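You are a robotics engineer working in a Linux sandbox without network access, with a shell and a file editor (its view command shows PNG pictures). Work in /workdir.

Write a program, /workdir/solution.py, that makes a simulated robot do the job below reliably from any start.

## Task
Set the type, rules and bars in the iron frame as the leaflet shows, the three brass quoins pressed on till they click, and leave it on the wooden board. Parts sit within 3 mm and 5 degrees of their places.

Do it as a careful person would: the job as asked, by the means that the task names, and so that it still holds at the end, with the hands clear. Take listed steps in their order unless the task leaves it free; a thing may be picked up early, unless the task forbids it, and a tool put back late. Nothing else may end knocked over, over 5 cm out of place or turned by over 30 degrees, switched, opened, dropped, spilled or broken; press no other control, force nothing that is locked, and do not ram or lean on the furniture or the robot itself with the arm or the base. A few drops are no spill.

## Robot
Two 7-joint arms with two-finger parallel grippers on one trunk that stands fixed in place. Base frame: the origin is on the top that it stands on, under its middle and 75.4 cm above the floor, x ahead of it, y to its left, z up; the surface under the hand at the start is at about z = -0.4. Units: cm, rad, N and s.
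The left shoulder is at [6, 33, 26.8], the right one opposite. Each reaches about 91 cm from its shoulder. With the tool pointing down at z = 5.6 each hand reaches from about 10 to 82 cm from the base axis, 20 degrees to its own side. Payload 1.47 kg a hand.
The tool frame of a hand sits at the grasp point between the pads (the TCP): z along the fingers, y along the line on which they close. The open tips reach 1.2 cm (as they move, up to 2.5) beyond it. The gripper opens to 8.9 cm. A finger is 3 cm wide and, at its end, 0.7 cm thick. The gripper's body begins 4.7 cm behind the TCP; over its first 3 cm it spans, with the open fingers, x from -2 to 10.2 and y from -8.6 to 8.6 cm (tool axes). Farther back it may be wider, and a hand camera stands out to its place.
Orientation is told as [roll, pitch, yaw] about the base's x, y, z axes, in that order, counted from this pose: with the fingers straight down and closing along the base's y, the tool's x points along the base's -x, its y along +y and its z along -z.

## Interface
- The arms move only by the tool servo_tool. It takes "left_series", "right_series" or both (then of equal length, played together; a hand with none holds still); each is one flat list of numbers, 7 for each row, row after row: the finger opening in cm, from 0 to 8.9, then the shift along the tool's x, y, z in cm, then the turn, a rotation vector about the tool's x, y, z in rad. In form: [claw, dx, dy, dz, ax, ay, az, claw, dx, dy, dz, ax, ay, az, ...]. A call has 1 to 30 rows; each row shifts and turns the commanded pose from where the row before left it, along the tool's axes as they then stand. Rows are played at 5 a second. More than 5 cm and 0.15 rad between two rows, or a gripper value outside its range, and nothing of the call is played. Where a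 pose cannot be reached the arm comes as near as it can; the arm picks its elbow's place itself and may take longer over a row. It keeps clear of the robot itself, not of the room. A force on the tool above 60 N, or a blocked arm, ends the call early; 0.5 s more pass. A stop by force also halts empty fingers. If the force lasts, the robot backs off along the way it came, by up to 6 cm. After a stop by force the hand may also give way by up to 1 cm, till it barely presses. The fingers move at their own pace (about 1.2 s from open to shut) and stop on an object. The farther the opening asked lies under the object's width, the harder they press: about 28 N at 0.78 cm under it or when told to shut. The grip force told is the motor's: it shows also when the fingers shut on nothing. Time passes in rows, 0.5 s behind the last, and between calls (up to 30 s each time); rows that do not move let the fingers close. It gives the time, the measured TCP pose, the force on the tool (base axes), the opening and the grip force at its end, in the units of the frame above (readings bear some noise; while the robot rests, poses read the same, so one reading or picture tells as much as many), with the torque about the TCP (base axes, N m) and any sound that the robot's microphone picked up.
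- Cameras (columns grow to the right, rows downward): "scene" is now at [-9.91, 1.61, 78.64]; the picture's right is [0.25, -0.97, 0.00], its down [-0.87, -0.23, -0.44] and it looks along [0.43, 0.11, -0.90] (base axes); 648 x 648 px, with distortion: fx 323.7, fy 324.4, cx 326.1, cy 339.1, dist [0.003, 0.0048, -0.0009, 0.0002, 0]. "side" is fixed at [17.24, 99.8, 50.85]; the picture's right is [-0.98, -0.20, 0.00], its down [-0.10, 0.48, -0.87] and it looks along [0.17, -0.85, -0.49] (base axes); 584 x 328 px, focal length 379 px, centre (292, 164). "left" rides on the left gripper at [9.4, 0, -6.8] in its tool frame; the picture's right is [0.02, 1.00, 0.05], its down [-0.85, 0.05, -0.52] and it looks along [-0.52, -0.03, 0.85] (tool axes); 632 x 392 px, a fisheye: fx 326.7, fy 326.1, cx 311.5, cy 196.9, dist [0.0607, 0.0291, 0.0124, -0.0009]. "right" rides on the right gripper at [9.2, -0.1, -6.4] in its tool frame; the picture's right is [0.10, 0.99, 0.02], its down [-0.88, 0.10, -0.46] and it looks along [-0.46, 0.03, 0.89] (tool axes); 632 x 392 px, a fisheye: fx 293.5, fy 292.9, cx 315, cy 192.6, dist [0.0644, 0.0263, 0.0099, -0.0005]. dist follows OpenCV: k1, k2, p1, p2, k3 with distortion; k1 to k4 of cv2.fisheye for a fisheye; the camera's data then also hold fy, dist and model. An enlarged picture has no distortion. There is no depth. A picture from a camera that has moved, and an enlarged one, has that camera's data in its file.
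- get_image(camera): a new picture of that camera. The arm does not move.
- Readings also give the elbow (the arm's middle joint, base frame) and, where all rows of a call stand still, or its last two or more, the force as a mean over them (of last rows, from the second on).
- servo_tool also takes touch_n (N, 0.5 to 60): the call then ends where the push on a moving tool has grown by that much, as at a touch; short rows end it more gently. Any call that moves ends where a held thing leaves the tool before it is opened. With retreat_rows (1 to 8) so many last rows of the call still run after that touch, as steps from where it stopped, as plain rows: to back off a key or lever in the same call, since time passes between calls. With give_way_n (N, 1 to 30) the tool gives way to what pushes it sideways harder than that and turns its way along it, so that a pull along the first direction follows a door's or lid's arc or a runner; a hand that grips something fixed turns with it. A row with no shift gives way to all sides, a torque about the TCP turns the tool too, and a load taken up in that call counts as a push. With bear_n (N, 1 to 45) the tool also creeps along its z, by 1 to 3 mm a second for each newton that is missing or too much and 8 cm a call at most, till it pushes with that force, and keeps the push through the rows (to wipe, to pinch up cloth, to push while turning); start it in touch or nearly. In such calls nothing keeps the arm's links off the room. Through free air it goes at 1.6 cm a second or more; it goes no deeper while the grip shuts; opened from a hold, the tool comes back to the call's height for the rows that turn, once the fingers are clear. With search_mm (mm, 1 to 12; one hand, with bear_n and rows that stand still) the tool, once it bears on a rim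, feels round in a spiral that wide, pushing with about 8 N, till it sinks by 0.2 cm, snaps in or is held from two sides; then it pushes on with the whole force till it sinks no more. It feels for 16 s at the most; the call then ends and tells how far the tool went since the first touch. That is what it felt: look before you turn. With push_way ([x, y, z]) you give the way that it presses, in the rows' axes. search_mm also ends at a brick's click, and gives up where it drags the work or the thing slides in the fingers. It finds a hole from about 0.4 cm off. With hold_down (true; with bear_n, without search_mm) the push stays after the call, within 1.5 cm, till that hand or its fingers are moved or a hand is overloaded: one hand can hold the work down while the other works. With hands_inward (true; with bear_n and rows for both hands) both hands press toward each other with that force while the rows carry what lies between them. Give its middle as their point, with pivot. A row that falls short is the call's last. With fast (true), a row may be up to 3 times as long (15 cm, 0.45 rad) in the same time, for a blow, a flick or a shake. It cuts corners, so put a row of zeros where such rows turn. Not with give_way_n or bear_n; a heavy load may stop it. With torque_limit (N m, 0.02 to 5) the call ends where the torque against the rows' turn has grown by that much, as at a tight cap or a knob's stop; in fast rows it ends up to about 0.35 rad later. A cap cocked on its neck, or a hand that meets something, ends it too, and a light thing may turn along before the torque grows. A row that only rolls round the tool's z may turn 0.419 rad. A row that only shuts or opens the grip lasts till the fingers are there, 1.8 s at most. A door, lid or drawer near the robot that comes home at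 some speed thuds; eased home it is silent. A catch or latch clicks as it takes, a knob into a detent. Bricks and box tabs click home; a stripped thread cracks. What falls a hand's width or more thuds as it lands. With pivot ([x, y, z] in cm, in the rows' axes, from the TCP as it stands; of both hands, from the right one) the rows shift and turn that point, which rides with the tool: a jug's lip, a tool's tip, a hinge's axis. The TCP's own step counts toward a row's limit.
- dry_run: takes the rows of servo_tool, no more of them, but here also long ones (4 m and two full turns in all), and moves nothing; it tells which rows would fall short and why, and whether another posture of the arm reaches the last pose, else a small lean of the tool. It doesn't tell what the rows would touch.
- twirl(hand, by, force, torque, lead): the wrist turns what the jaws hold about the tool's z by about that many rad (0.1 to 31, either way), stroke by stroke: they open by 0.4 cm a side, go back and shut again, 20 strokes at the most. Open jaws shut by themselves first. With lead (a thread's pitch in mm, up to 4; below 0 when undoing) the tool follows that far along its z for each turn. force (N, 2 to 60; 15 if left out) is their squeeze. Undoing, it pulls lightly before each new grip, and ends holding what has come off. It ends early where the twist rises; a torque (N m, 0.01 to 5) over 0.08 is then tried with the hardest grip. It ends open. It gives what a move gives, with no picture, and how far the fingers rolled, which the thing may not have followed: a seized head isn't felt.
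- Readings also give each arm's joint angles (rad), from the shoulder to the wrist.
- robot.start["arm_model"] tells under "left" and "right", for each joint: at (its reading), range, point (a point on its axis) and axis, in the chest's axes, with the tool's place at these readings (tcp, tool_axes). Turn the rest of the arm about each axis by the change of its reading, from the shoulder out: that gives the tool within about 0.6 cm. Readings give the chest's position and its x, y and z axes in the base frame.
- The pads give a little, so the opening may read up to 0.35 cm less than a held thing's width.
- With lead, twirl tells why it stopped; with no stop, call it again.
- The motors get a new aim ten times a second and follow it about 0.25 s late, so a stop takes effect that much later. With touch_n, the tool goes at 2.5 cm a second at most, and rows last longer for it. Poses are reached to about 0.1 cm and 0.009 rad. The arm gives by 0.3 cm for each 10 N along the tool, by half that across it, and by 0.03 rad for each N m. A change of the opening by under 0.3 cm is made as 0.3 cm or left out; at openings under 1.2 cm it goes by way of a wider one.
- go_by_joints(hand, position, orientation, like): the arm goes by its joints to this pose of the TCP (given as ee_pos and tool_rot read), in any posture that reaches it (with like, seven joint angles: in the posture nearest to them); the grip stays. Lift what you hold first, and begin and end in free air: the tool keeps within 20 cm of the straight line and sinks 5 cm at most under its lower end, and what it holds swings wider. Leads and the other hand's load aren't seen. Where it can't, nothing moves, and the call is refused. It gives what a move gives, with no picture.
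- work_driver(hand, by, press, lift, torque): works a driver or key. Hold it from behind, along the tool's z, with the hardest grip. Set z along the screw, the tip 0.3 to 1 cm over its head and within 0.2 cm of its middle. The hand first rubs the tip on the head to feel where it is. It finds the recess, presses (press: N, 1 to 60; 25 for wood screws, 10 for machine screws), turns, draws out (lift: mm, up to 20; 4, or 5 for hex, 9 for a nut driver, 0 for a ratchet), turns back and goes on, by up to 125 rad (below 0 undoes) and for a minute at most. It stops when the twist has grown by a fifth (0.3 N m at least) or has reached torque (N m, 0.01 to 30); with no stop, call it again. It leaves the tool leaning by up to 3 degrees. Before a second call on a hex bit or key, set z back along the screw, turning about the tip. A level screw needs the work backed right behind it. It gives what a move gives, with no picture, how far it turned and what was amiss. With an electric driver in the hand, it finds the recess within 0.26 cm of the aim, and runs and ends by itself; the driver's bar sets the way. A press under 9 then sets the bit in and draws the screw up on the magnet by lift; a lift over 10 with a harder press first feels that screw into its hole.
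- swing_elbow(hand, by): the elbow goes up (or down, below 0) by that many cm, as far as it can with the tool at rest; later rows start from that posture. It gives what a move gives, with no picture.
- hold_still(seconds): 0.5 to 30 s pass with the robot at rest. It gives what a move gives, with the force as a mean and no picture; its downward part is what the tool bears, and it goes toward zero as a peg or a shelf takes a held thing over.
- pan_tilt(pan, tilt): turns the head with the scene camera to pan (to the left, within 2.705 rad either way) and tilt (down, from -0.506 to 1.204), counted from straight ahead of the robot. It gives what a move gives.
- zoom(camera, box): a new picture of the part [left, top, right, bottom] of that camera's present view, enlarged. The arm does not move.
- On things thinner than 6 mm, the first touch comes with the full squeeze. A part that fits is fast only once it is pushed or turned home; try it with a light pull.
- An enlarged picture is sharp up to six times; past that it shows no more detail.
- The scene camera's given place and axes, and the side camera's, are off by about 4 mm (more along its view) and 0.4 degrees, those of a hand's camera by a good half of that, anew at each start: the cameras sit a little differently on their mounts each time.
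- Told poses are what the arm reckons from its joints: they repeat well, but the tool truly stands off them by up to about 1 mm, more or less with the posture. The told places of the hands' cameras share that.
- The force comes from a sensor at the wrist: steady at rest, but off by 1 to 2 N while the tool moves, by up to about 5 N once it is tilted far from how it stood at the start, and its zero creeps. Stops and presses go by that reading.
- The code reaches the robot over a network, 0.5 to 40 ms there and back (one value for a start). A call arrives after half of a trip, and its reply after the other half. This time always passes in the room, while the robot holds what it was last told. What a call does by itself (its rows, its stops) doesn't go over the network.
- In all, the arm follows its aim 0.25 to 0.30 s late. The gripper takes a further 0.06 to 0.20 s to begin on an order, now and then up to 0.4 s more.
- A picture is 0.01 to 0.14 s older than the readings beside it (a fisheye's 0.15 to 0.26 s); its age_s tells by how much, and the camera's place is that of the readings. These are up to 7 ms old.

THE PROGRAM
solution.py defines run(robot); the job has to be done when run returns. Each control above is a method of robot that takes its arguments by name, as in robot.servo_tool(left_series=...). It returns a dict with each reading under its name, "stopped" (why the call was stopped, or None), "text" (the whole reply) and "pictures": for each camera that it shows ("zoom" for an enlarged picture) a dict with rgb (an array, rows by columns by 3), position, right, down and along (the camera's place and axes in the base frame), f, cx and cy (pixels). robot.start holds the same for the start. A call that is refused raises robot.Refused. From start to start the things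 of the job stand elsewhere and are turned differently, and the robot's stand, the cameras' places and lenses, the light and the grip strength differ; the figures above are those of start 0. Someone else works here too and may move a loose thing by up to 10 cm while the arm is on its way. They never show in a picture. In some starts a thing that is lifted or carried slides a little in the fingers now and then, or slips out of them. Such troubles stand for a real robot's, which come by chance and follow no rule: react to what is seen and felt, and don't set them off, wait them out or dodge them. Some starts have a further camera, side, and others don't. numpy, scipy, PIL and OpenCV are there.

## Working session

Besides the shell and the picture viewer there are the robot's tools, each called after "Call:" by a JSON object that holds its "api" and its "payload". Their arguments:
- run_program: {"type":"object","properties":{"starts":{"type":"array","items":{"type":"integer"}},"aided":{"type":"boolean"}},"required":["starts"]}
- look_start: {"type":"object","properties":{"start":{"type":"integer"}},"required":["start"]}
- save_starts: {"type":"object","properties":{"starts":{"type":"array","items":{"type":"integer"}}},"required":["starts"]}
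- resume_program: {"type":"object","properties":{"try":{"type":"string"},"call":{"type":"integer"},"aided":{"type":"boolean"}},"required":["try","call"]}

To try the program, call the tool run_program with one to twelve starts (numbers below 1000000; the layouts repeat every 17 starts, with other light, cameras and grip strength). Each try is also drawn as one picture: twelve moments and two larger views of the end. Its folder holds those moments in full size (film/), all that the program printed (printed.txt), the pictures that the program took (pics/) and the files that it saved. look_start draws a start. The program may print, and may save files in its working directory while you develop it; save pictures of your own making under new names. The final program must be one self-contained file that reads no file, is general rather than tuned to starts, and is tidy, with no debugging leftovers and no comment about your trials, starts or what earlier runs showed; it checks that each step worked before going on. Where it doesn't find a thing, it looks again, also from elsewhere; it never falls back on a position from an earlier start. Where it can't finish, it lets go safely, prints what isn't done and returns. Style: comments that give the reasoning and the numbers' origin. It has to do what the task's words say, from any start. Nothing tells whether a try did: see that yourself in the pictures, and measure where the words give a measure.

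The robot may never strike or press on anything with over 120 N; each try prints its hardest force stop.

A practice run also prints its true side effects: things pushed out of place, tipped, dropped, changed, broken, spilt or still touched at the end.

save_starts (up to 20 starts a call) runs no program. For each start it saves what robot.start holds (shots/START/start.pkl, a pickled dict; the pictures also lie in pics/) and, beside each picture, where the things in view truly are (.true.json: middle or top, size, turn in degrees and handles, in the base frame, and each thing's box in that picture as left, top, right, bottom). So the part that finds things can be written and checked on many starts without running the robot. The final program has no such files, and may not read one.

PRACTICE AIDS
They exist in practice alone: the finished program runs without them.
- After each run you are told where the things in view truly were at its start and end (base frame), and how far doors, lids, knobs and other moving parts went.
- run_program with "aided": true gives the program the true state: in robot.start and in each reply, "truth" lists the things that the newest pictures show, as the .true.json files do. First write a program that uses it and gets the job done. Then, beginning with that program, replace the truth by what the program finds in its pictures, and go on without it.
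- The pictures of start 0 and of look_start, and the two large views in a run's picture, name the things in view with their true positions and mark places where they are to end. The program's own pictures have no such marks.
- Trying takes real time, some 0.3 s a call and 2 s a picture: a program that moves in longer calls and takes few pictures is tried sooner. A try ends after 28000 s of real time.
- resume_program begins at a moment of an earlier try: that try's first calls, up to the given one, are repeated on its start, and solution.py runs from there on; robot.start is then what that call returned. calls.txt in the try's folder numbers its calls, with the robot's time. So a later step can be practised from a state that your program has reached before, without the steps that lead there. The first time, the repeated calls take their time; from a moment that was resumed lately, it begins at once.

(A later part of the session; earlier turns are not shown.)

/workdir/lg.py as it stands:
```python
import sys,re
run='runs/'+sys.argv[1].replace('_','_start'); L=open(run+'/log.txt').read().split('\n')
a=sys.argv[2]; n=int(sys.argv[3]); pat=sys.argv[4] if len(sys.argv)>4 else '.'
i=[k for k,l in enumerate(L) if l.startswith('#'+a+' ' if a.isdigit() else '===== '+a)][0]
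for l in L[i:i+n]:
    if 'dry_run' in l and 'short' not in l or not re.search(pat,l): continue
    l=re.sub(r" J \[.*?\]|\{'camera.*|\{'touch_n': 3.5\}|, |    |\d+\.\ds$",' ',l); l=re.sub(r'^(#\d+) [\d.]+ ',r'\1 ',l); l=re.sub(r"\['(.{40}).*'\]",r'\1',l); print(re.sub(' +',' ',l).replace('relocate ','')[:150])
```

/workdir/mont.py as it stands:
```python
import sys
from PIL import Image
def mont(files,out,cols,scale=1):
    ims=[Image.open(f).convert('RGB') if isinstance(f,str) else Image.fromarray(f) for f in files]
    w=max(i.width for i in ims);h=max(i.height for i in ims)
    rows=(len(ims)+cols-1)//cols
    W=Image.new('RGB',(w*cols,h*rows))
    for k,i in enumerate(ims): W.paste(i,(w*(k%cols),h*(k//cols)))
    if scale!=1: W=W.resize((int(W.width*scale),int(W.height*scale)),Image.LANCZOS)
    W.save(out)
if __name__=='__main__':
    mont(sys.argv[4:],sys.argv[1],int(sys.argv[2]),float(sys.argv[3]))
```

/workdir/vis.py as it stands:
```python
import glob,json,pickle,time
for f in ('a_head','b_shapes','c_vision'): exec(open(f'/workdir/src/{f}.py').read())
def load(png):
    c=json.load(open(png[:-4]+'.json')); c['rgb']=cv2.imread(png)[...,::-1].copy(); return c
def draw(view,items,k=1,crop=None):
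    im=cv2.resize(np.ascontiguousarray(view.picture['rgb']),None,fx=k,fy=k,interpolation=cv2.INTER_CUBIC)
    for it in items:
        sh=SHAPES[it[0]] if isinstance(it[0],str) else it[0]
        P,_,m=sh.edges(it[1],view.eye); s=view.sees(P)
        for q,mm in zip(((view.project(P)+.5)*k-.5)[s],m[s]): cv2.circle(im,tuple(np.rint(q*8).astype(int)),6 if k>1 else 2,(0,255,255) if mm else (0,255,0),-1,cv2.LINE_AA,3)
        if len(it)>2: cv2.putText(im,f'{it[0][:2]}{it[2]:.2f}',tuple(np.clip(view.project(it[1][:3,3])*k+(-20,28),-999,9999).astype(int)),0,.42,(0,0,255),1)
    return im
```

```bash
cd /workdir && python3 lg.py 031_203 85 12 | cut -c1-110; grep -E "^#(88|89) " runs/031_start203/log.txt | cut -c60-420; python3 fv.py 031 203:87,203:83 1 2
```

```text
#85 L [43.15 20.58 3.96] [0 29 166] F [-1.0 0.1 0.6] w 2.09 27.4 
#86 L [30.54 16.2 8.02] [0 28 165] F [-1.1 0.0 0.7] w 2.09 26.9 
#87 get_image 
 INHAND star -0.13 0 0.8
 frame (26.37 9.18 0.50 y-105.0 t0) 0.66 d0.09 
 frame (26.37 9.18 0.50 y-105.0 t0) 0.66 d0.09 
#88 L [30.81 15.28 7.41] [0 29 165] F [-1.0 0.3 0.6] w 2.09 27.5 
#89 L [30.8 15.3 7.41] [0 29 165] F [-0.9 0.2 0.4] w 2.09 27.2 ['stops so far: 1' "stopped in row 2 (left hand
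#90 L [30.64 16.15 7.99] [0 29 165] F [-1.0 -0.1 0.5] w 2.09 27.7 ['stops so far: 1'] 
#91 get_image 
 INHAND star -0.07 0 0.79
 frame (26.37 9.17 0.50 y-104.9 t0) 0.73 d0.02 
 0.6] w 2.09 27.5 J [-0.1, 1.2, -1.3]   
.4] w 2.09 27.2 J [-0.1, 1.2, -1.3] {'touch_n': 3.5} ['stops so far: 1', "stopped in row 2 (left hand): the arm was blocked (arm near the robot's body); the commanded pose is now the measured one"] ST
```

View /workdir/v/a.png

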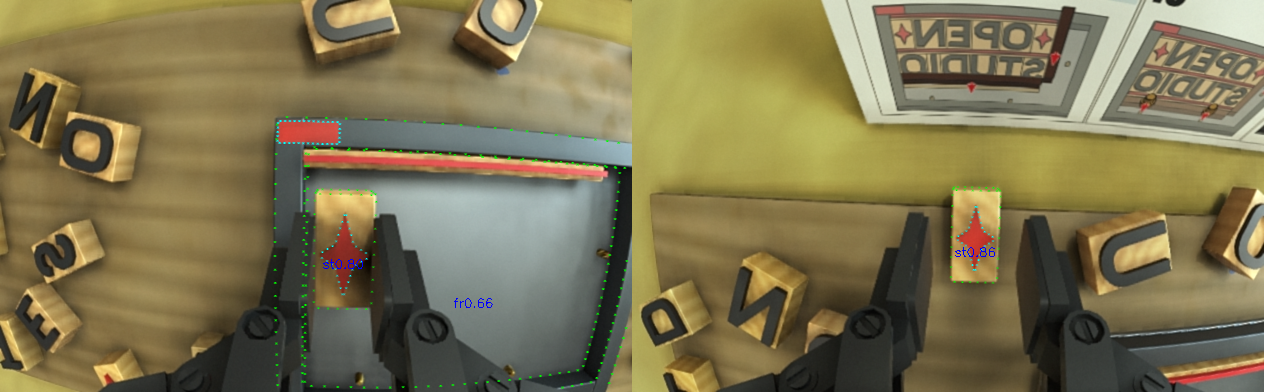

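```bash
cd /workdir && ls && wc -l src/*.py
```

```text
__pycache__
b.sh
br.py
bs.sh
calib3.npy
cands.pkl
dev0.py
drops.py
e1.py
ed.py
exp_drop.py
fc.py
fv.py
hv.py
ih.py
lg.py
m2.py
m3.py
m4.py
meas.py
mont.py
pics
runs
shots
solution.py
src
src_031
st.py
start0
stress.py
t.py
t1.py
t10.py
t11.py
t12.py
t13.py
t14.py
t15.py
t16.py
t17.py
t18.py
t19.py
t2.py
t3.py
t4.py
t5.py
t6.py
t7.py
t8.py
t9.py
tr.py
truths.py
v
vis.py
   124 src/a_head.py
   159 src/b_shapes.py
   432 src/c_vision.py
   287 src/d_arm.py
   408 src/e_bench.py
   345 src/f_job.py
   322 src/g_job.py
    76 src/z_dev.py
  2153 total
```

```bash
cd /workdir && cat src/a_head.py src/b_shapes.py src/d_arm.py
```

```text
"""Set the letterpress forme "OPEN STUDIO" in the iron frame and lock it with the quoins.

Every part is found by matching the edges of its solid model in the pictures.
A finger needs room beside the part that it holds, so a part is set down a
finger's thickness short of its place and then slid home towards the frame's red
corner, which squares it up against its neighbours.  Lengths are in cm, angles
in rad, forces in N; a pose is a 4 x 4 matrix in the robot's base frame.
"""
import itertools
import re
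from collections import Counter, namedtuple

import cv2
import numpy as np
from scipy import fft
from scipy.spatial.transform import Rotation

PI = np.pi
X, Y, Z = np.eye(3)


# ---------------------------------------------------------------- geometry

def turn(vector):
    """The rotation matrix of a rotation vector."""
    return cv2.Rodrigues(np.asarray(vector, float))[0]


def make_pose(position=(0, 0, 0), axes=np.eye(3)):
    pose = np.eye(4)
    pose[:3, :3], pose[:3, 3] = axes, position
    return pose


def flat_pose(x, y, z, yaw=0.0):
    return make_pose((x, y, z), turn(Z * yaw))


def inverse(pose):
    return make_pose(-pose[:3, 3] @ pose[:3, :3], pose[:3, :3].T)


def apply(pose, points):
    return np.asarray(points, float) @ pose[:3, :3].T + pose[:3, 3]


def shifted(pose, shift):
    return make_pose(pose[:3, 3] + shift, pose[:3, :3])


def yaw_of(pose):
    return np.arctan2(pose[1, 0], pose[0, 0])


def wrap(angle, period=2 * PI):
    return (angle + period / 2) % period - period / 2


def mismatch(one, two):
    """The distance and the angle between two poses."""
    return (np.linalg.norm(one[:3, 3] - two[:3, 3]),
            Rotation.from_matrix(one[:3, :3].T @ two[:3, :3]).magnitude())


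def unit(vectors):
    return vectors / np.maximum(np.linalg.norm(vectors, axis=-1, keepdims=True), 1e-9)


class Box:
    """A solid block between the corners `low` and `high`, given in the axes of `pose`."""

    def __init__(self, pose, low, high):
        low, high = np.array(low, float), np.array(high, float)
        self.axes = pose[:3, :3]
        self.middle = apply(pose, (low + high) / 2)
        self.half = abs(high - low) / 2
        self.foot, self.top = self.middle[2] + np.array([-1, 1]) * (abs(self.axes[2]) @ self.half)

    def upper_face(self):
        """Which of its axes stands most nearly upright, that axis pointing up, and the height."""
        k = np.argmax(abs(self.axes[2]))
        return k, self.axes[:, k] * np.sign(self.axes[2, k]), 2 * self.half[k]

    def corners(self):
        signs = np.array(list(itertools.product((-1, 1), repeat=3)))
        return self.middle + (signs * self.half) @ self.axes.T

    def gap(self, other):
        return least_gap([self], [other])

    def distance(self, points):
        outside = abs((points - self.middle) @ self.axes) - self.half
        return np.linalg.norm(np.maximum(outside, 0), axis=-1)

    def hides(self, eye, points):
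        """Which sight lines pass through the block before they reach their points."""
        start = (eye - self.middle) @ self.axes
        rays = (points - eye) @ self.axes + 1e-9
        one, two = (-self.half - start) / rays, (self.half - start) / rays
        enter, leave = np.minimum(one, two).max(-1), np.maximum(one, two).min(-1)
        return (enter < leave) & (enter < 1) & (enter > 0)


def least_gap(boxes, others, sideways=False):
    """The least clearance between two groups of blocks; below 0 they overlap.

    Each pair is measured along the way that parts it best: across a face, or across two edges.
    With `sideways`, what passes over a thing by a millimetre counts as well clear of it.
    """
    if not others:
        return 99.0
    (a, at_a, half_a), (b, at_b, half_b) = (
        map(np.array, zip(*((box.axes.T, box.middle, box.half) for box in group)))
        for group in (boxes, others))
    a, b = np.broadcast_arrays(a[:, None], b)
    across = unit(np.cross(a.repeat(3, 2), np.tile(b, (3, 1))) + 1e-6)
    ways = np.concatenate([a, b, across], 2).swapaxes(2, 3)
    gaps = (abs((at_b - at_a[:, None])[:, :, None] @ ways)
            - half_a[:, None, None] @ abs(a @ ways) - half_b[:, None] @ abs(b @ ways)).max((2, 3))
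    if sideways:
        gaps += 9 * np.greater.outer([box.foot for box in boxes], [box.top + 0.09 for box in others])
    return gaps.min()


# ---------------------------------------------------------------- the kit
# Sizes of the kit's parts, measured on them and on the leaflet's view from above.
# A part's own origin is the middle of its foot.

BODY, TYPE_HIGH, LINE = 2.0, 2.33, 4.2      # a block's height, that with its relief, its length
FRAME_SIZE, WALL, BED = (22.2, 16.9, 2.0), 1.4, 0.5     # BED: thickness of the frame's floor
BOARD_HALF, BOARD_THICK = np.array([41, 15]), 0.9
CORNER = np.array([WALL - FRAME_SIZE[0] / 2, FRAME_SIZE[1] / 2 - WALL])    # inside the red mark
HOMEWARD = np.array([-X, Y])        # the ways to that corner, in the frame's axes
PINS = [(-6.44, -6.04), (3.16, -6.04), (8.66, 1.61)]
PIN_RADIUS, PIN_HIGH = 0.23, 0.95
QUOIN_PROFILE = [(0.75, 0.0), (0.98, 0.95), (0.98, 1.68), (0.68, 1.68), (0.68, 3.1)]  # radius, z


def rounded(x, y, r, quarters):
    """Corner arcs of radius r of the rectangle +-x, +-y; quarter 0 is the upper right one."""
    points = []
    for q in quarters:
        sx, sy = ((1, 1), (-1, 1), (-1, -1), (1, -1))[q]
        points += [(sx * (x - r) + r * np.cos(a), sy * (y - r) + r * np.sin(a))
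                   for a in (q + np.linspace(0, 1, 5)) * PI / 2]
    return points


def with_half_turn(points):
    return points + [(-x, -y) for x, y in points]


def rectangle(x, y):
    return with_half_turn([(x, -y), (x, y)])


# Block width and the outlines of the mirrored relief, which lies to the left of each outline.
TYPE = {
    "star": (2.1, [with_half_turn([(.85, 0), (.32, .34), (0, 1.5), (-.32, .34)])]),
    "N": (3.3, [with_half_turn([(-1.45, 1.8), (-1.45, -1.8), (-.73, -1.8), (.83, .65),
                                (.83, -1.8)])]),
    "E": (2.5, [[(-1.05, 1.8), (-1.05, 1.18), (.43, 1.18), (.43, .31), (-.74, .31), (-.74, -.31),
                 (.43, -.31), (.43, -1.18), (-1.05, -1.18), (-1.05, -1.8), (1.05, -1.8),
                 (1.05, 1.8)]]),
    "P": (2.8, [[(1.2, 1.8), (-.1, 1.8), (-.75, 1.6), (-1.2, 1.02), (-1.2, .27), (-.75, -.32),
                 (-.1, -.53), (.58, -.53), (.58, -1.8), (1.2, -1.8)],
                [(.58, 1.18), (.58, .09), (-.05, .09), (-.4, .22), (-.58, .48), (-.58, .8),
                 (-.4, 1.06), (-.05, 1.18)]]),
    "O": (3.2, [rounded(1.4, 1.8, 1.17, (0, 1, 2, 3)),
                rounded(.78, 1.18, .55, (0, 1, 2, 3))[::-1]]),
    "I": (1.4, [rectangle(.32, 1.8)]),
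    "D": (3.1, [rounded(1.35, 1.8, 1.17, (1, 2)) + [(1.35, -1.8), (1.35, 1.8)],
                (rounded(.73, 1.18, .55, (1, 2)) + [(.73, -1.18), (.73, 1.18)])[::-1]]),
    "U": (3.0, [[(-.68, 1.8), (-1.3, 1.8)] + rounded(1.3, 1.8, 1.17, (2, 3))
                + [(1.3, 1.8), (.68, 1.8)] + rounded(.68, 1.18, .55, (2, 3))[::-1]]),
    "T": (2.75, [[(1.18, 1.8), (-1.18, 1.8), (-1.18, 1.18), (-.31, 1.18), (-.31, -1.8),
                  (.31, -1.8), (.31, 1.18), (1.18, 1.18)]]),
    "S": (2.55, [with_half_turn([(.69, 1.59), (.02, 1.8), (-.61, 1.63), (-1, 1.2), (-1.07, .95),
                                 (-.48, .77), (-.28, 1.11), (0, 1.18), (.29, 1.09), (.45, .87),
                                 (.44, .65), (.13, .45), (-.67, .13), (-1.06, -.41),
                                 (-1.06, -1.07)])]),
}


class Shape:
    """A solid, as points along its edges.

    Each point has the normals of the two faces that meet there and shows when the
    number of those that face the camera lies in its range.  `marked` points outline
    the relief, whose `ink` ("dark" or "red") tells which way the colour changes.
    """

    def __init__(self, size, stuff, ink=None, period=PI):
        self.size, self.stuff, self.ink = np.array(size, float), stuff, ink
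        self.period = period        # the turn after which it looks the same; 0 if it is round
        self.slender, self.rows = size[0] > 5 * size[1], []

    def line(self, a, b, one, two, facing=(1, 2), marked=False, count=None):
        a, b = np.array(a, float), np.array(b, float)
        # Short edges get more than their share of points: they alone tell where a bar ends.
        count = count or int(np.clip(np.linalg.norm(b - a) / 0.45, 6, 24))
        for share in (np.arange(count) + 0.5) / count:
            self.rows.append([*(a + (b - a) * share), *unit(b - a), *one, *two, *facing, marked])

    def sides(self, outline):
        corners = np.c_[outline, np.zeros(len(outline))]
        for a, b in zip(corners, np.roll(corners, -1, 0)):
            yield a, b, np.cross(unit(b - a), Z)

    def block(self, high):
        for a, b, out in self.sides(rectangle(*self.size[:2] / 2)):
            self.line(a + Z * high, b + Z * high, Z, out)
            self.line(a, b, -Z, out)
            self.line(b, b + Z * high, out, unit(b - a), facing=(1, 1), count=3)
        return self

    def relief(self, outlines, low, high):
        # Where the relief's flank shows, its colour ends at the foot, elsewhere at the top.
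        for a, b, out in itertools.chain(*map(self.sides, outlines)):
            count = int(np.clip(round(np.linalg.norm(b - a) / 0.22), 1, 30))
            self.line(a + Z * high, b + Z * high, Z, -out, (2, 2), True, count)
            self.line(a + Z * low, b + Z * low, Z, out, (2, 2), True, count)
        return self

    def finish(self):
        self.rows = np.array(self.rows)
        return self

    def edges(self, pose, eye):
        """The edge points that face the eye: places, directions, and which are marked."""
        sight = apply(inverse(pose), eye) - self.rows[:, :3]
        facing = sum((sight * self.rows[:, k:k + 3]).sum(1) > 0 for k in (6, 9))
        rows = self.rows[(facing >= self.rows[:, 12]) & (facing <= self.rows[:, 13])]
        return apply(pose, rows[:, :3]), rows[:, 3:6] @ pose[:3, :3].T, rows[:, 14] > 0

    def box(self, pose, grow=0.0):
        return Box(pose, self.size * (-.5, -.5, 0) - grow, self.size * (.5, .5, 1) + grow)


def frame_shape():
    shape = Shape(FRAME_SIZE, "iron", "red", 2 * PI).block(FRAME_SIZE[2])
    top = Z * FRAME_SIZE[2]
    for a, b, out in shape.sides(rectangle(*abs(CORNER))):
        shape.line(a + top, b + top, Z, Z)
        shape.line(a + Z * BED, b + Z * BED, Z, -out, facing=(2, 2))
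    mark = np.array(rectangle(1.45, 0.52)) + (-9.6, 7.75)
    return shape.relief([mark], top[2], top[2]).finish()


def quoin_shape(facets=24):
    radius, high = np.max(QUOIN_PROFILE, 0)
    shape = Shape((2 * radius, 2 * radius, high), "brass", period=0)
    for k in range(facets):
        before, out, after = (turn(Z * 2 * PI * (k + d) / facets) @ X for d in (-.5, 0, .5))
        along = np.cross(Z, out) * 0.05
        for (r0, z0), (r1, z1) in zip(QUOIN_PROFILE, QUOIN_PROFILE[1:]):
            if z1 > z0:
                slope = Z * (r0 - r1) / (z1 - z0)
                shape.line(out * r0 + Z * z0, out * r1 + Z * z1, before + slope, after + slope,
                           facing=(1, 1), count=4)
        # The knob, whose top is bevelled, hides the far side of the lower rims.
        rims = [*QUOIN_PROFILE[:3:2], (0.62, high)]
        for (r, z), face in zip(rims, (out - 0.3 * Z, out + 0.15 * Z, Z)):
            shape.line(out * r + Z * z - along, out * r + Z * z + along, face, face, count=1)
    return shape.finish()


def make_shapes():
    shapes = {"frame": frame_shape(), "quoin": quoin_shape()}
    for name, (width, outlines) in TYPE.items():
        shape = Shape((width, LINE, TYPE_HIGH), "wood", "red" if name == "star" else "dark",
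                      PI if name in ("star", "N", "O", "I", "S") else 2 * PI)
        shapes[name] = shape.block(BODY).relief(outlines, BODY, TYPE_HIGH).finish()
    rule = Shape((16.0, 0.8, TYPE_HIGH), "wood", "red").block(BODY)
    shapes["rule"] = rule.relief([rectangle(7.88, 0.18)], BODY, TYPE_HIGH).finish()
    for name, length in (("long bar", 16.0), ("short bar", 10.8)):
        shapes[name] = Shape((length, 1.2, 1.7), "hardwood").block(1.7).finish()
    return shapes


SHAPES = make_shapes()


# ---------------------------------------------------------------- the arms

WIDE = 8.9
TOUCH = 3.5     # clear of the force reading's 2 N of error, a third of what shifts the frame
HIGH = 14.0     # a height of the TCP at which a hand, even a loaded one, is 5 cm over all parts
DOWN = np.diag([-1.0, 1.0, -1.0])       # the tool's axes at zero roll, pitch and yaw
SHOULDERS = {"left": np.array([6.0, 33.0]), "right": np.array([6.0, -33.0])}
# A finger is a plate with a rib on its back that starts a little above the tip.
FINGER_HALF, PLATE, RIB_HALF, RIB, RIB_START = 1.5, 0.68, 0.8, 1.25, 0.78
PAD = 0.6       # from the tip to the middle of the patch that holds a part


def tip_reach(opening):
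    """How far the tips stand beyond the TCP: they swing on 5.47 cm links, from 1.2 to 2.5."""
    return 2.5 - 5.47 + np.sqrt(5.47 ** 2 - (opening / 2 - 0.9) ** 2)


def tool_axes(heading, lean=0.0):
    """Fingers down at this yaw; a lean above 0 raises the camera's side of the hand."""
    return turn(Z * heading) @ DOWN @ turn(Y * lean)


def heading_of(pose):
    return np.arctan2(-pose[0, 1], pose[1, 1])


def finger_boxes(pose, opening, closed=None, grow=0.0):
    """The room that the fingers take between the openings `closed` and `opening`."""
    closed = opening if closed is None else closed
    inner, outer, tip = closed / 2 - grow, opening / 2 + grow, tip_reach(closed) + grow
    return [Box(pose, (-half - grow, side * inner, tip - 4.5),
                (half + grow, side * (outer + thick), tip - start))
            for half, thick, start in ((FINGER_HALF, PLATE, 0), (RIB_HALF, RIB, RIB_START))
            for side in (-1, 1)]


def palm_boxes(pose, opening):
    """The fingers' linkages, the gripper's body and the camera."""
    knuckle = tip_reach(opening) - 4.0
    links = [Box(pose, (-1.4, side * (opening / 2 - 0.2), -9),
                 (1.4, side * (opening / 2 + out), knuckle - back))
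             for out, back in ((1.8, 0), (4.2, 1.2)) for side in (-1, 1)]
    return links + [Box(pose, (-3.8, -5.2, -18), (3.2, 5.2, -4.7)),
                    Box(pose, (7.6, -2, -9.5), (11, 2, -5.6))]


class Arm:
    """One arm.  `aim` follows the pose that the robot was last told, from which rows count."""

    def __init__(self, robot, name):
        self.robot, self.name, self.shoulder = robot, name, SHOULDERS[name]
        self.side = np.sign(self.shoulder[1])
        self.reply = robot.start
        self.aim, self.claw, self.clicks = self.pose, WIDE, 0
        model = robot.start["arm_model"][name]
        self.wrist_sense = -np.sign(np.dot(model["axis"][6], np.array(model["tool_axes"])[2]))
        self.lens = robot.start["pictures"][name]
        axes = np.array([self.lens[k] for k in ("right", "down", "along")]).T
        self.mount = inverse(self.pose) @ make_pose(self.lens["position"], axes)
        self.camera_error = np.zeros(6)
        self.level = None       # the board's height as this arm feels it
        self.fixtures = []      # tall things to keep clear of on the way
        self.load = 0.0         # how far from the tool's axis the part that it carries stands out
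        self.mishaps = []       # poses at which the present step went wrong

    @property
    def pose(self):
        axes = Rotation.from_euler("xyz", self.reply[self.name + "_tool_rot"]).as_matrix()
        return make_pose(self.reply[self.name + "_ee_pos"], axes @ DOWN)

    @property
    def opening(self):
        return self.reply[self.name + "_grip_width"]

    @property
    def force(self):
        return np.array(self.reply[self.name + "_wrist_force"])

    @property
    def joints(self):
        return self.reply[self.name + "_joint angles"]

    def rows(self, goals, claw, step, spin):
        rows, start = [], self.aim
        for goal, length in zip(goals, np.broadcast_to(step, len(goals))):
            shift = goal[:3, 3] - start[:3, 3]
            twist = Rotation.from_matrix(start[:3, :3].T @ goal[:3, :3]).as_rotvec()
            n = int(np.ceil(max(np.linalg.norm(shift) / length, np.linalg.norm(twist) / spin, 0.1)))
            for k in range(n):
                axes = start[:3, :3] @ turn(twist * k / n)
                rows.append([claw, *(shift @ axes / n), *(twist / n)])
            start = goal
        return rows

    def series(self, rows):
        return {self.name + "_series": [float(value) for row in rows for value in row]}

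    def play(self, rows, **options):
        """Play the rows, listening for a catch to take; False if something stopped them."""
        for k in range(0, len(rows), 30):
            self.reply = self.robot.servo_tool(**self.series(rows[k:k + 30]), **options)
            self.clicks += bool(re.search("heard:.*(snap|click)", self.reply["text"]))
            if self.reply["stopped"]:
                return False
        return True

    def move(self, *goals, claw=None, step=4.0, rest=0, **options):
        """Go through the poses in straight lines, `step` cm a row; True if the tool got there."""
        self.claw = self.claw if claw is None else float(np.clip(claw, 0, WIDE))
        rows = self.rows(goals, self.claw, step, 0.145) + [[self.claw] + [0] * 6] * rest
        goal = goals[-1] if goals else self.aim
        played = self.play(rows, **options)
        miss = inverse(goal) @ self.pose
        twist = Rotation.from_matrix(miss[:3, :3]).as_rotvec()
        if not played or np.linalg.norm(miss[:3, 3]) > 0.4 or np.linalg.norm(twist) > 0.04:
            self.aim = self.pose
            return False
        # Each arrival is off by a chance half millimetre; only a lasting offset is taken over.
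        self.aim = goal @ make_pose(0.3 * miss[:3, 3], turn(0.3 * twist)) if goals else goal
        return True

    def feel(self, *goals, step, claw=None):
        """Like move, but it ends at a touch.

        Near its base the folded arm may stall on the way down, with the elbow on the wrong
        side.  It swings the elbow over by itself if it starts some 2 cm higher.
        """
        arrived = self.move(*goals, claw=claw, step=step, touch_n=TOUCH)
        if not arrived and not self.reply["stopped"] and "out of reach" in self.reply["text"]:
            stall = self.aim
            self.rise(3)
            arrived = self.move(stall, goals[-1], step=(1, np.min(step)), touch_n=TOUCH)
        return arrived

    def rise(self, by):
        return self.move(shifted(self.aim, Z * by), step=1.2)

    def press(self, most):
        """From a touch, bear down ever harder till it clicks or the force is reached; then ease off.

        Under load the arm gives outward, by about 1 cm to 25 N, so each step also
        yields to the sideways force.  A step adds 8 N at the most.
        """
        start, zero, clicks = self.aim, self.force, self.clicks
        for _ in range(20):
            goal = shifted(self.aim, (*(self.force - zero)[:2] / 25, -0.24))
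            if not self.play(self.rows([goal], self.claw, 0.2, 1)):
                self.aim = self.pose
                return
            self.aim = goal
            if self.clicks > clicks or (self.force - zero)[2] > most or self.pose[2, 3] < start[2, 3] - 0.7:
                break
        self.move(start, step=0.6)

    def grip(self, opening):
        self.move(claw=opening, rest=1)

    def holds(self, width):
        # The pads give, so the opening reads up to 0.35 cm short.
        return -0.45 < self.opening - width < 0.2

    def polar(self, pose):
        """Bearing and distance from the shoulder, and the wrist's winding from 0 to 2 pi.

        The last joint's two ends both lie where the camera is on the shoulder's side.
        """
        x, y = pose[:2, 3] - self.shoulder
        bearing = np.arctan2(y, x)
        return np.array([bearing, np.hypot(x, y), (heading_of(pose) - bearing) % (2 * PI)])

    def effort(self, *poses):
        """A price for visiting the poses.

        It counts reach, turning, nearing the wrist's ends, and doing again what just failed.
        """
        _, radii, windings = np.transpose([self.polar(pose) for pose in (self.aim, *poses)])
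        repeats = [mismatch(*pair) for pair in itertools.product(poses, self.mishaps)]
        return (radii[1] / 10 + 0.15 * abs(np.diff(windings)).sum()
                + 4 * np.maximum(abs(windings[1:] - PI) - 2.7, 0).sum()
                + 2 * sum(distance < 8 and angle < 0.6 for distance, angle in repeats))

    def turning_spot(self, position):
        """The nearest place at which the hand can turn right round.

        The camera sweeps 11 cm about the tool, 6 cm above the TCP, and the arm's
        own base leaves it room from some 24 cm off the shoulder's axis.
        """
        steps = np.mgrid[-25:26, -25:26, :1].reshape(3, -1).T
        spots = position + steps
        free = np.linalg.norm(spots[:, :2] - self.shoulder, axis=1) > 24
        free &= (steps[:, 0] >= 0) | (spots[:, 0] > self.shoulder[0])
        for box in self.fixtures:
            free &= (box.distance(spots + 6 * Z) > 12.5) & (box.distance(spots - 2 * Z) > self.load)
        return spots[np.argmin(np.linalg.norm(steps, axis=1) + 99 * ~free)]

    def route(self, goal, height):
        """Poses up to `height`, round the arm's base and down, turning the way the wrist allows."""
        up, over = (shifted(pose, Z * max(0, height - pose[2, 3])) for pose in (self.aim, goal))
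        start, end = self.polar(up), self.polar(over)
        wrist = PI + self.wrist_sense * self.joints[6]
        start[2] = wrist + wrap(start[2] - wrist)
        if abs(start[2] + wrap(end[2] - start[2]) - PI) < PI + 0.15:
            end[2] = start[2] + wrap(end[2] - start[2])
        tilts = [turn(-Z * heading_of(pose)) @ pose[:3, :3] for pose in (up, over)]
        twist = Rotation.from_matrix(tilts[0].T @ tilts[1]).as_rotvec()
        swing, _, wind = end - start
        poses = [self.aim, up]
        if mismatch(up, over)[0] > 8 or abs(swing + wind) > 0.3:
            n = int(np.ceil(max(abs(swing), abs(swing + wind), 0.1) / 0.42))
            for share in np.linspace(0, 1, n + 1):
                bearing, radius, winding = start + (end - start) * share
                x, y = self.shoulder + radius * np.array([np.cos(bearing), np.sin(bearing)])
                x = min(x, max(up[0, 3], over[0, 3], self.shoulder[0] + 27))    # no wide swing ahead
                spot = np.array([x, y, np.interp(share, (0, 1), (up[2, 3], over[2, 3]))])
                axes = turn(Z * (bearing + winding)) @ tilts[0] @ turn(twist * share)
                poses.append(make_pose(self.turning_spot(spot), axes))
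        poses += [over, goal]
        return [pose for last, pose in zip(poses, poses[1:]) if sum(mismatch(last, pose)) > 1e-3]

    def unwind(self, pose):
        """Go by the joints to a free spot over the pose, with the arm in one upright plane.

        The first and third joint wind up against each other as the arm folds and
        stretches, till one is at its end.  The tool may sink by 5 cm on this way.
        """
        self.rise(max(0, HIGH - self.aim[2, 3]))
        self.move(make_pose(self.turning_spot(self.aim[:3, 3]), self.aim[:3, :3]), step=2.5)
        pose = make_pose(self.turning_spot(np.r_[pose[:2, 3], max(pose[2, 3], HIGH)]), pose[:3, :3])
        bearing, _, winding = self.polar(pose)
        plain = [-self.side * bearing, 0, 0, 2.4, 0, 0.9, self.wrist_sense * (winding - PI)]
        try:
            self.reply = self.robot.go_by_joints(
                hand=self.name, position=pose[:3, 3].tolist(), like=np.array(plain).tolist(),
                orientation=Rotation.from_matrix(pose[:3, :3] @ DOWN).as_euler("xyz").tolist())
        except self.robot.Refused:
            return
        self.aim = self.pose

    def limber_up(self, goal):
        """Unwind before a long way, on which a wound arm winds up further; else only if need be.

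        With a load it is put off, since it takes the hand high up.
        """
        early = 1.0 if self.opening > self.claw + 0.25 else 0.6
        if abs(self.joints[2]) > (early if mismatch(self.aim, goal)[0] > 12 else 1.35):
            self.unwind(self.aim)

    def travel(self, goal, height, claw=None, step=4.0):
        """Go to the goal by way of that height; True if the tool got there."""
        self.limber_up(goal)
        # Two rows of rest, because a picture is up to a quarter second older than the readings.
        arrived = self.move(*self.route(goal, height), claw=claw, step=step, rest=2)
        if not arrived and not self.reply["stopped"]:
            self.unwind(goal)
            arrived = self.move(*self.route(goal, height), step=step, rest=2)
        return arrived

    def reaches(self, pose):
        """Whether the arm could come down to the pose from where it is."""
        self.limber_up(pose)
        try:
            rows = self.rows(self.route(pose, pose[2, 3] + 6), 5, 99, 9)
            return "fall short" not in self.robot.dry_run(**self.series(rows))["text"]
        except self.robot.Refused:
            return False

    def park(self, bearing=0.7):
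        """Stand off to the arm's own side."""
        x, y = self.shoulder + 32 * np.array([np.cos(bearing), self.side * np.sin(bearing)])
        goal = make_pose((x, y, 26), tool_axes(self.side * (bearing + PI / 2)))
        if np.linalg.norm(goal - self.pose) > 0.5:
            self.travel(goal, HIGH)

    def outline(self):
        return finger_boxes(self.pose, self.opening, grow=0.12) + palm_boxes(self.pose, self.opening)

    def look(self, box=None):
        """A view from the hand's camera; with `box`, that part of it enlarged."""
        if box is None:
            picture = self.robot.get_image(camera=self.name)["pictures"][self.name]
        else:
            picture = self.robot.zoom(camera=self.name, box=box)["pictures"]["zoom"]
        view = View(picture, self.outline())
        view.correct(self.camera_error)
        return view
```

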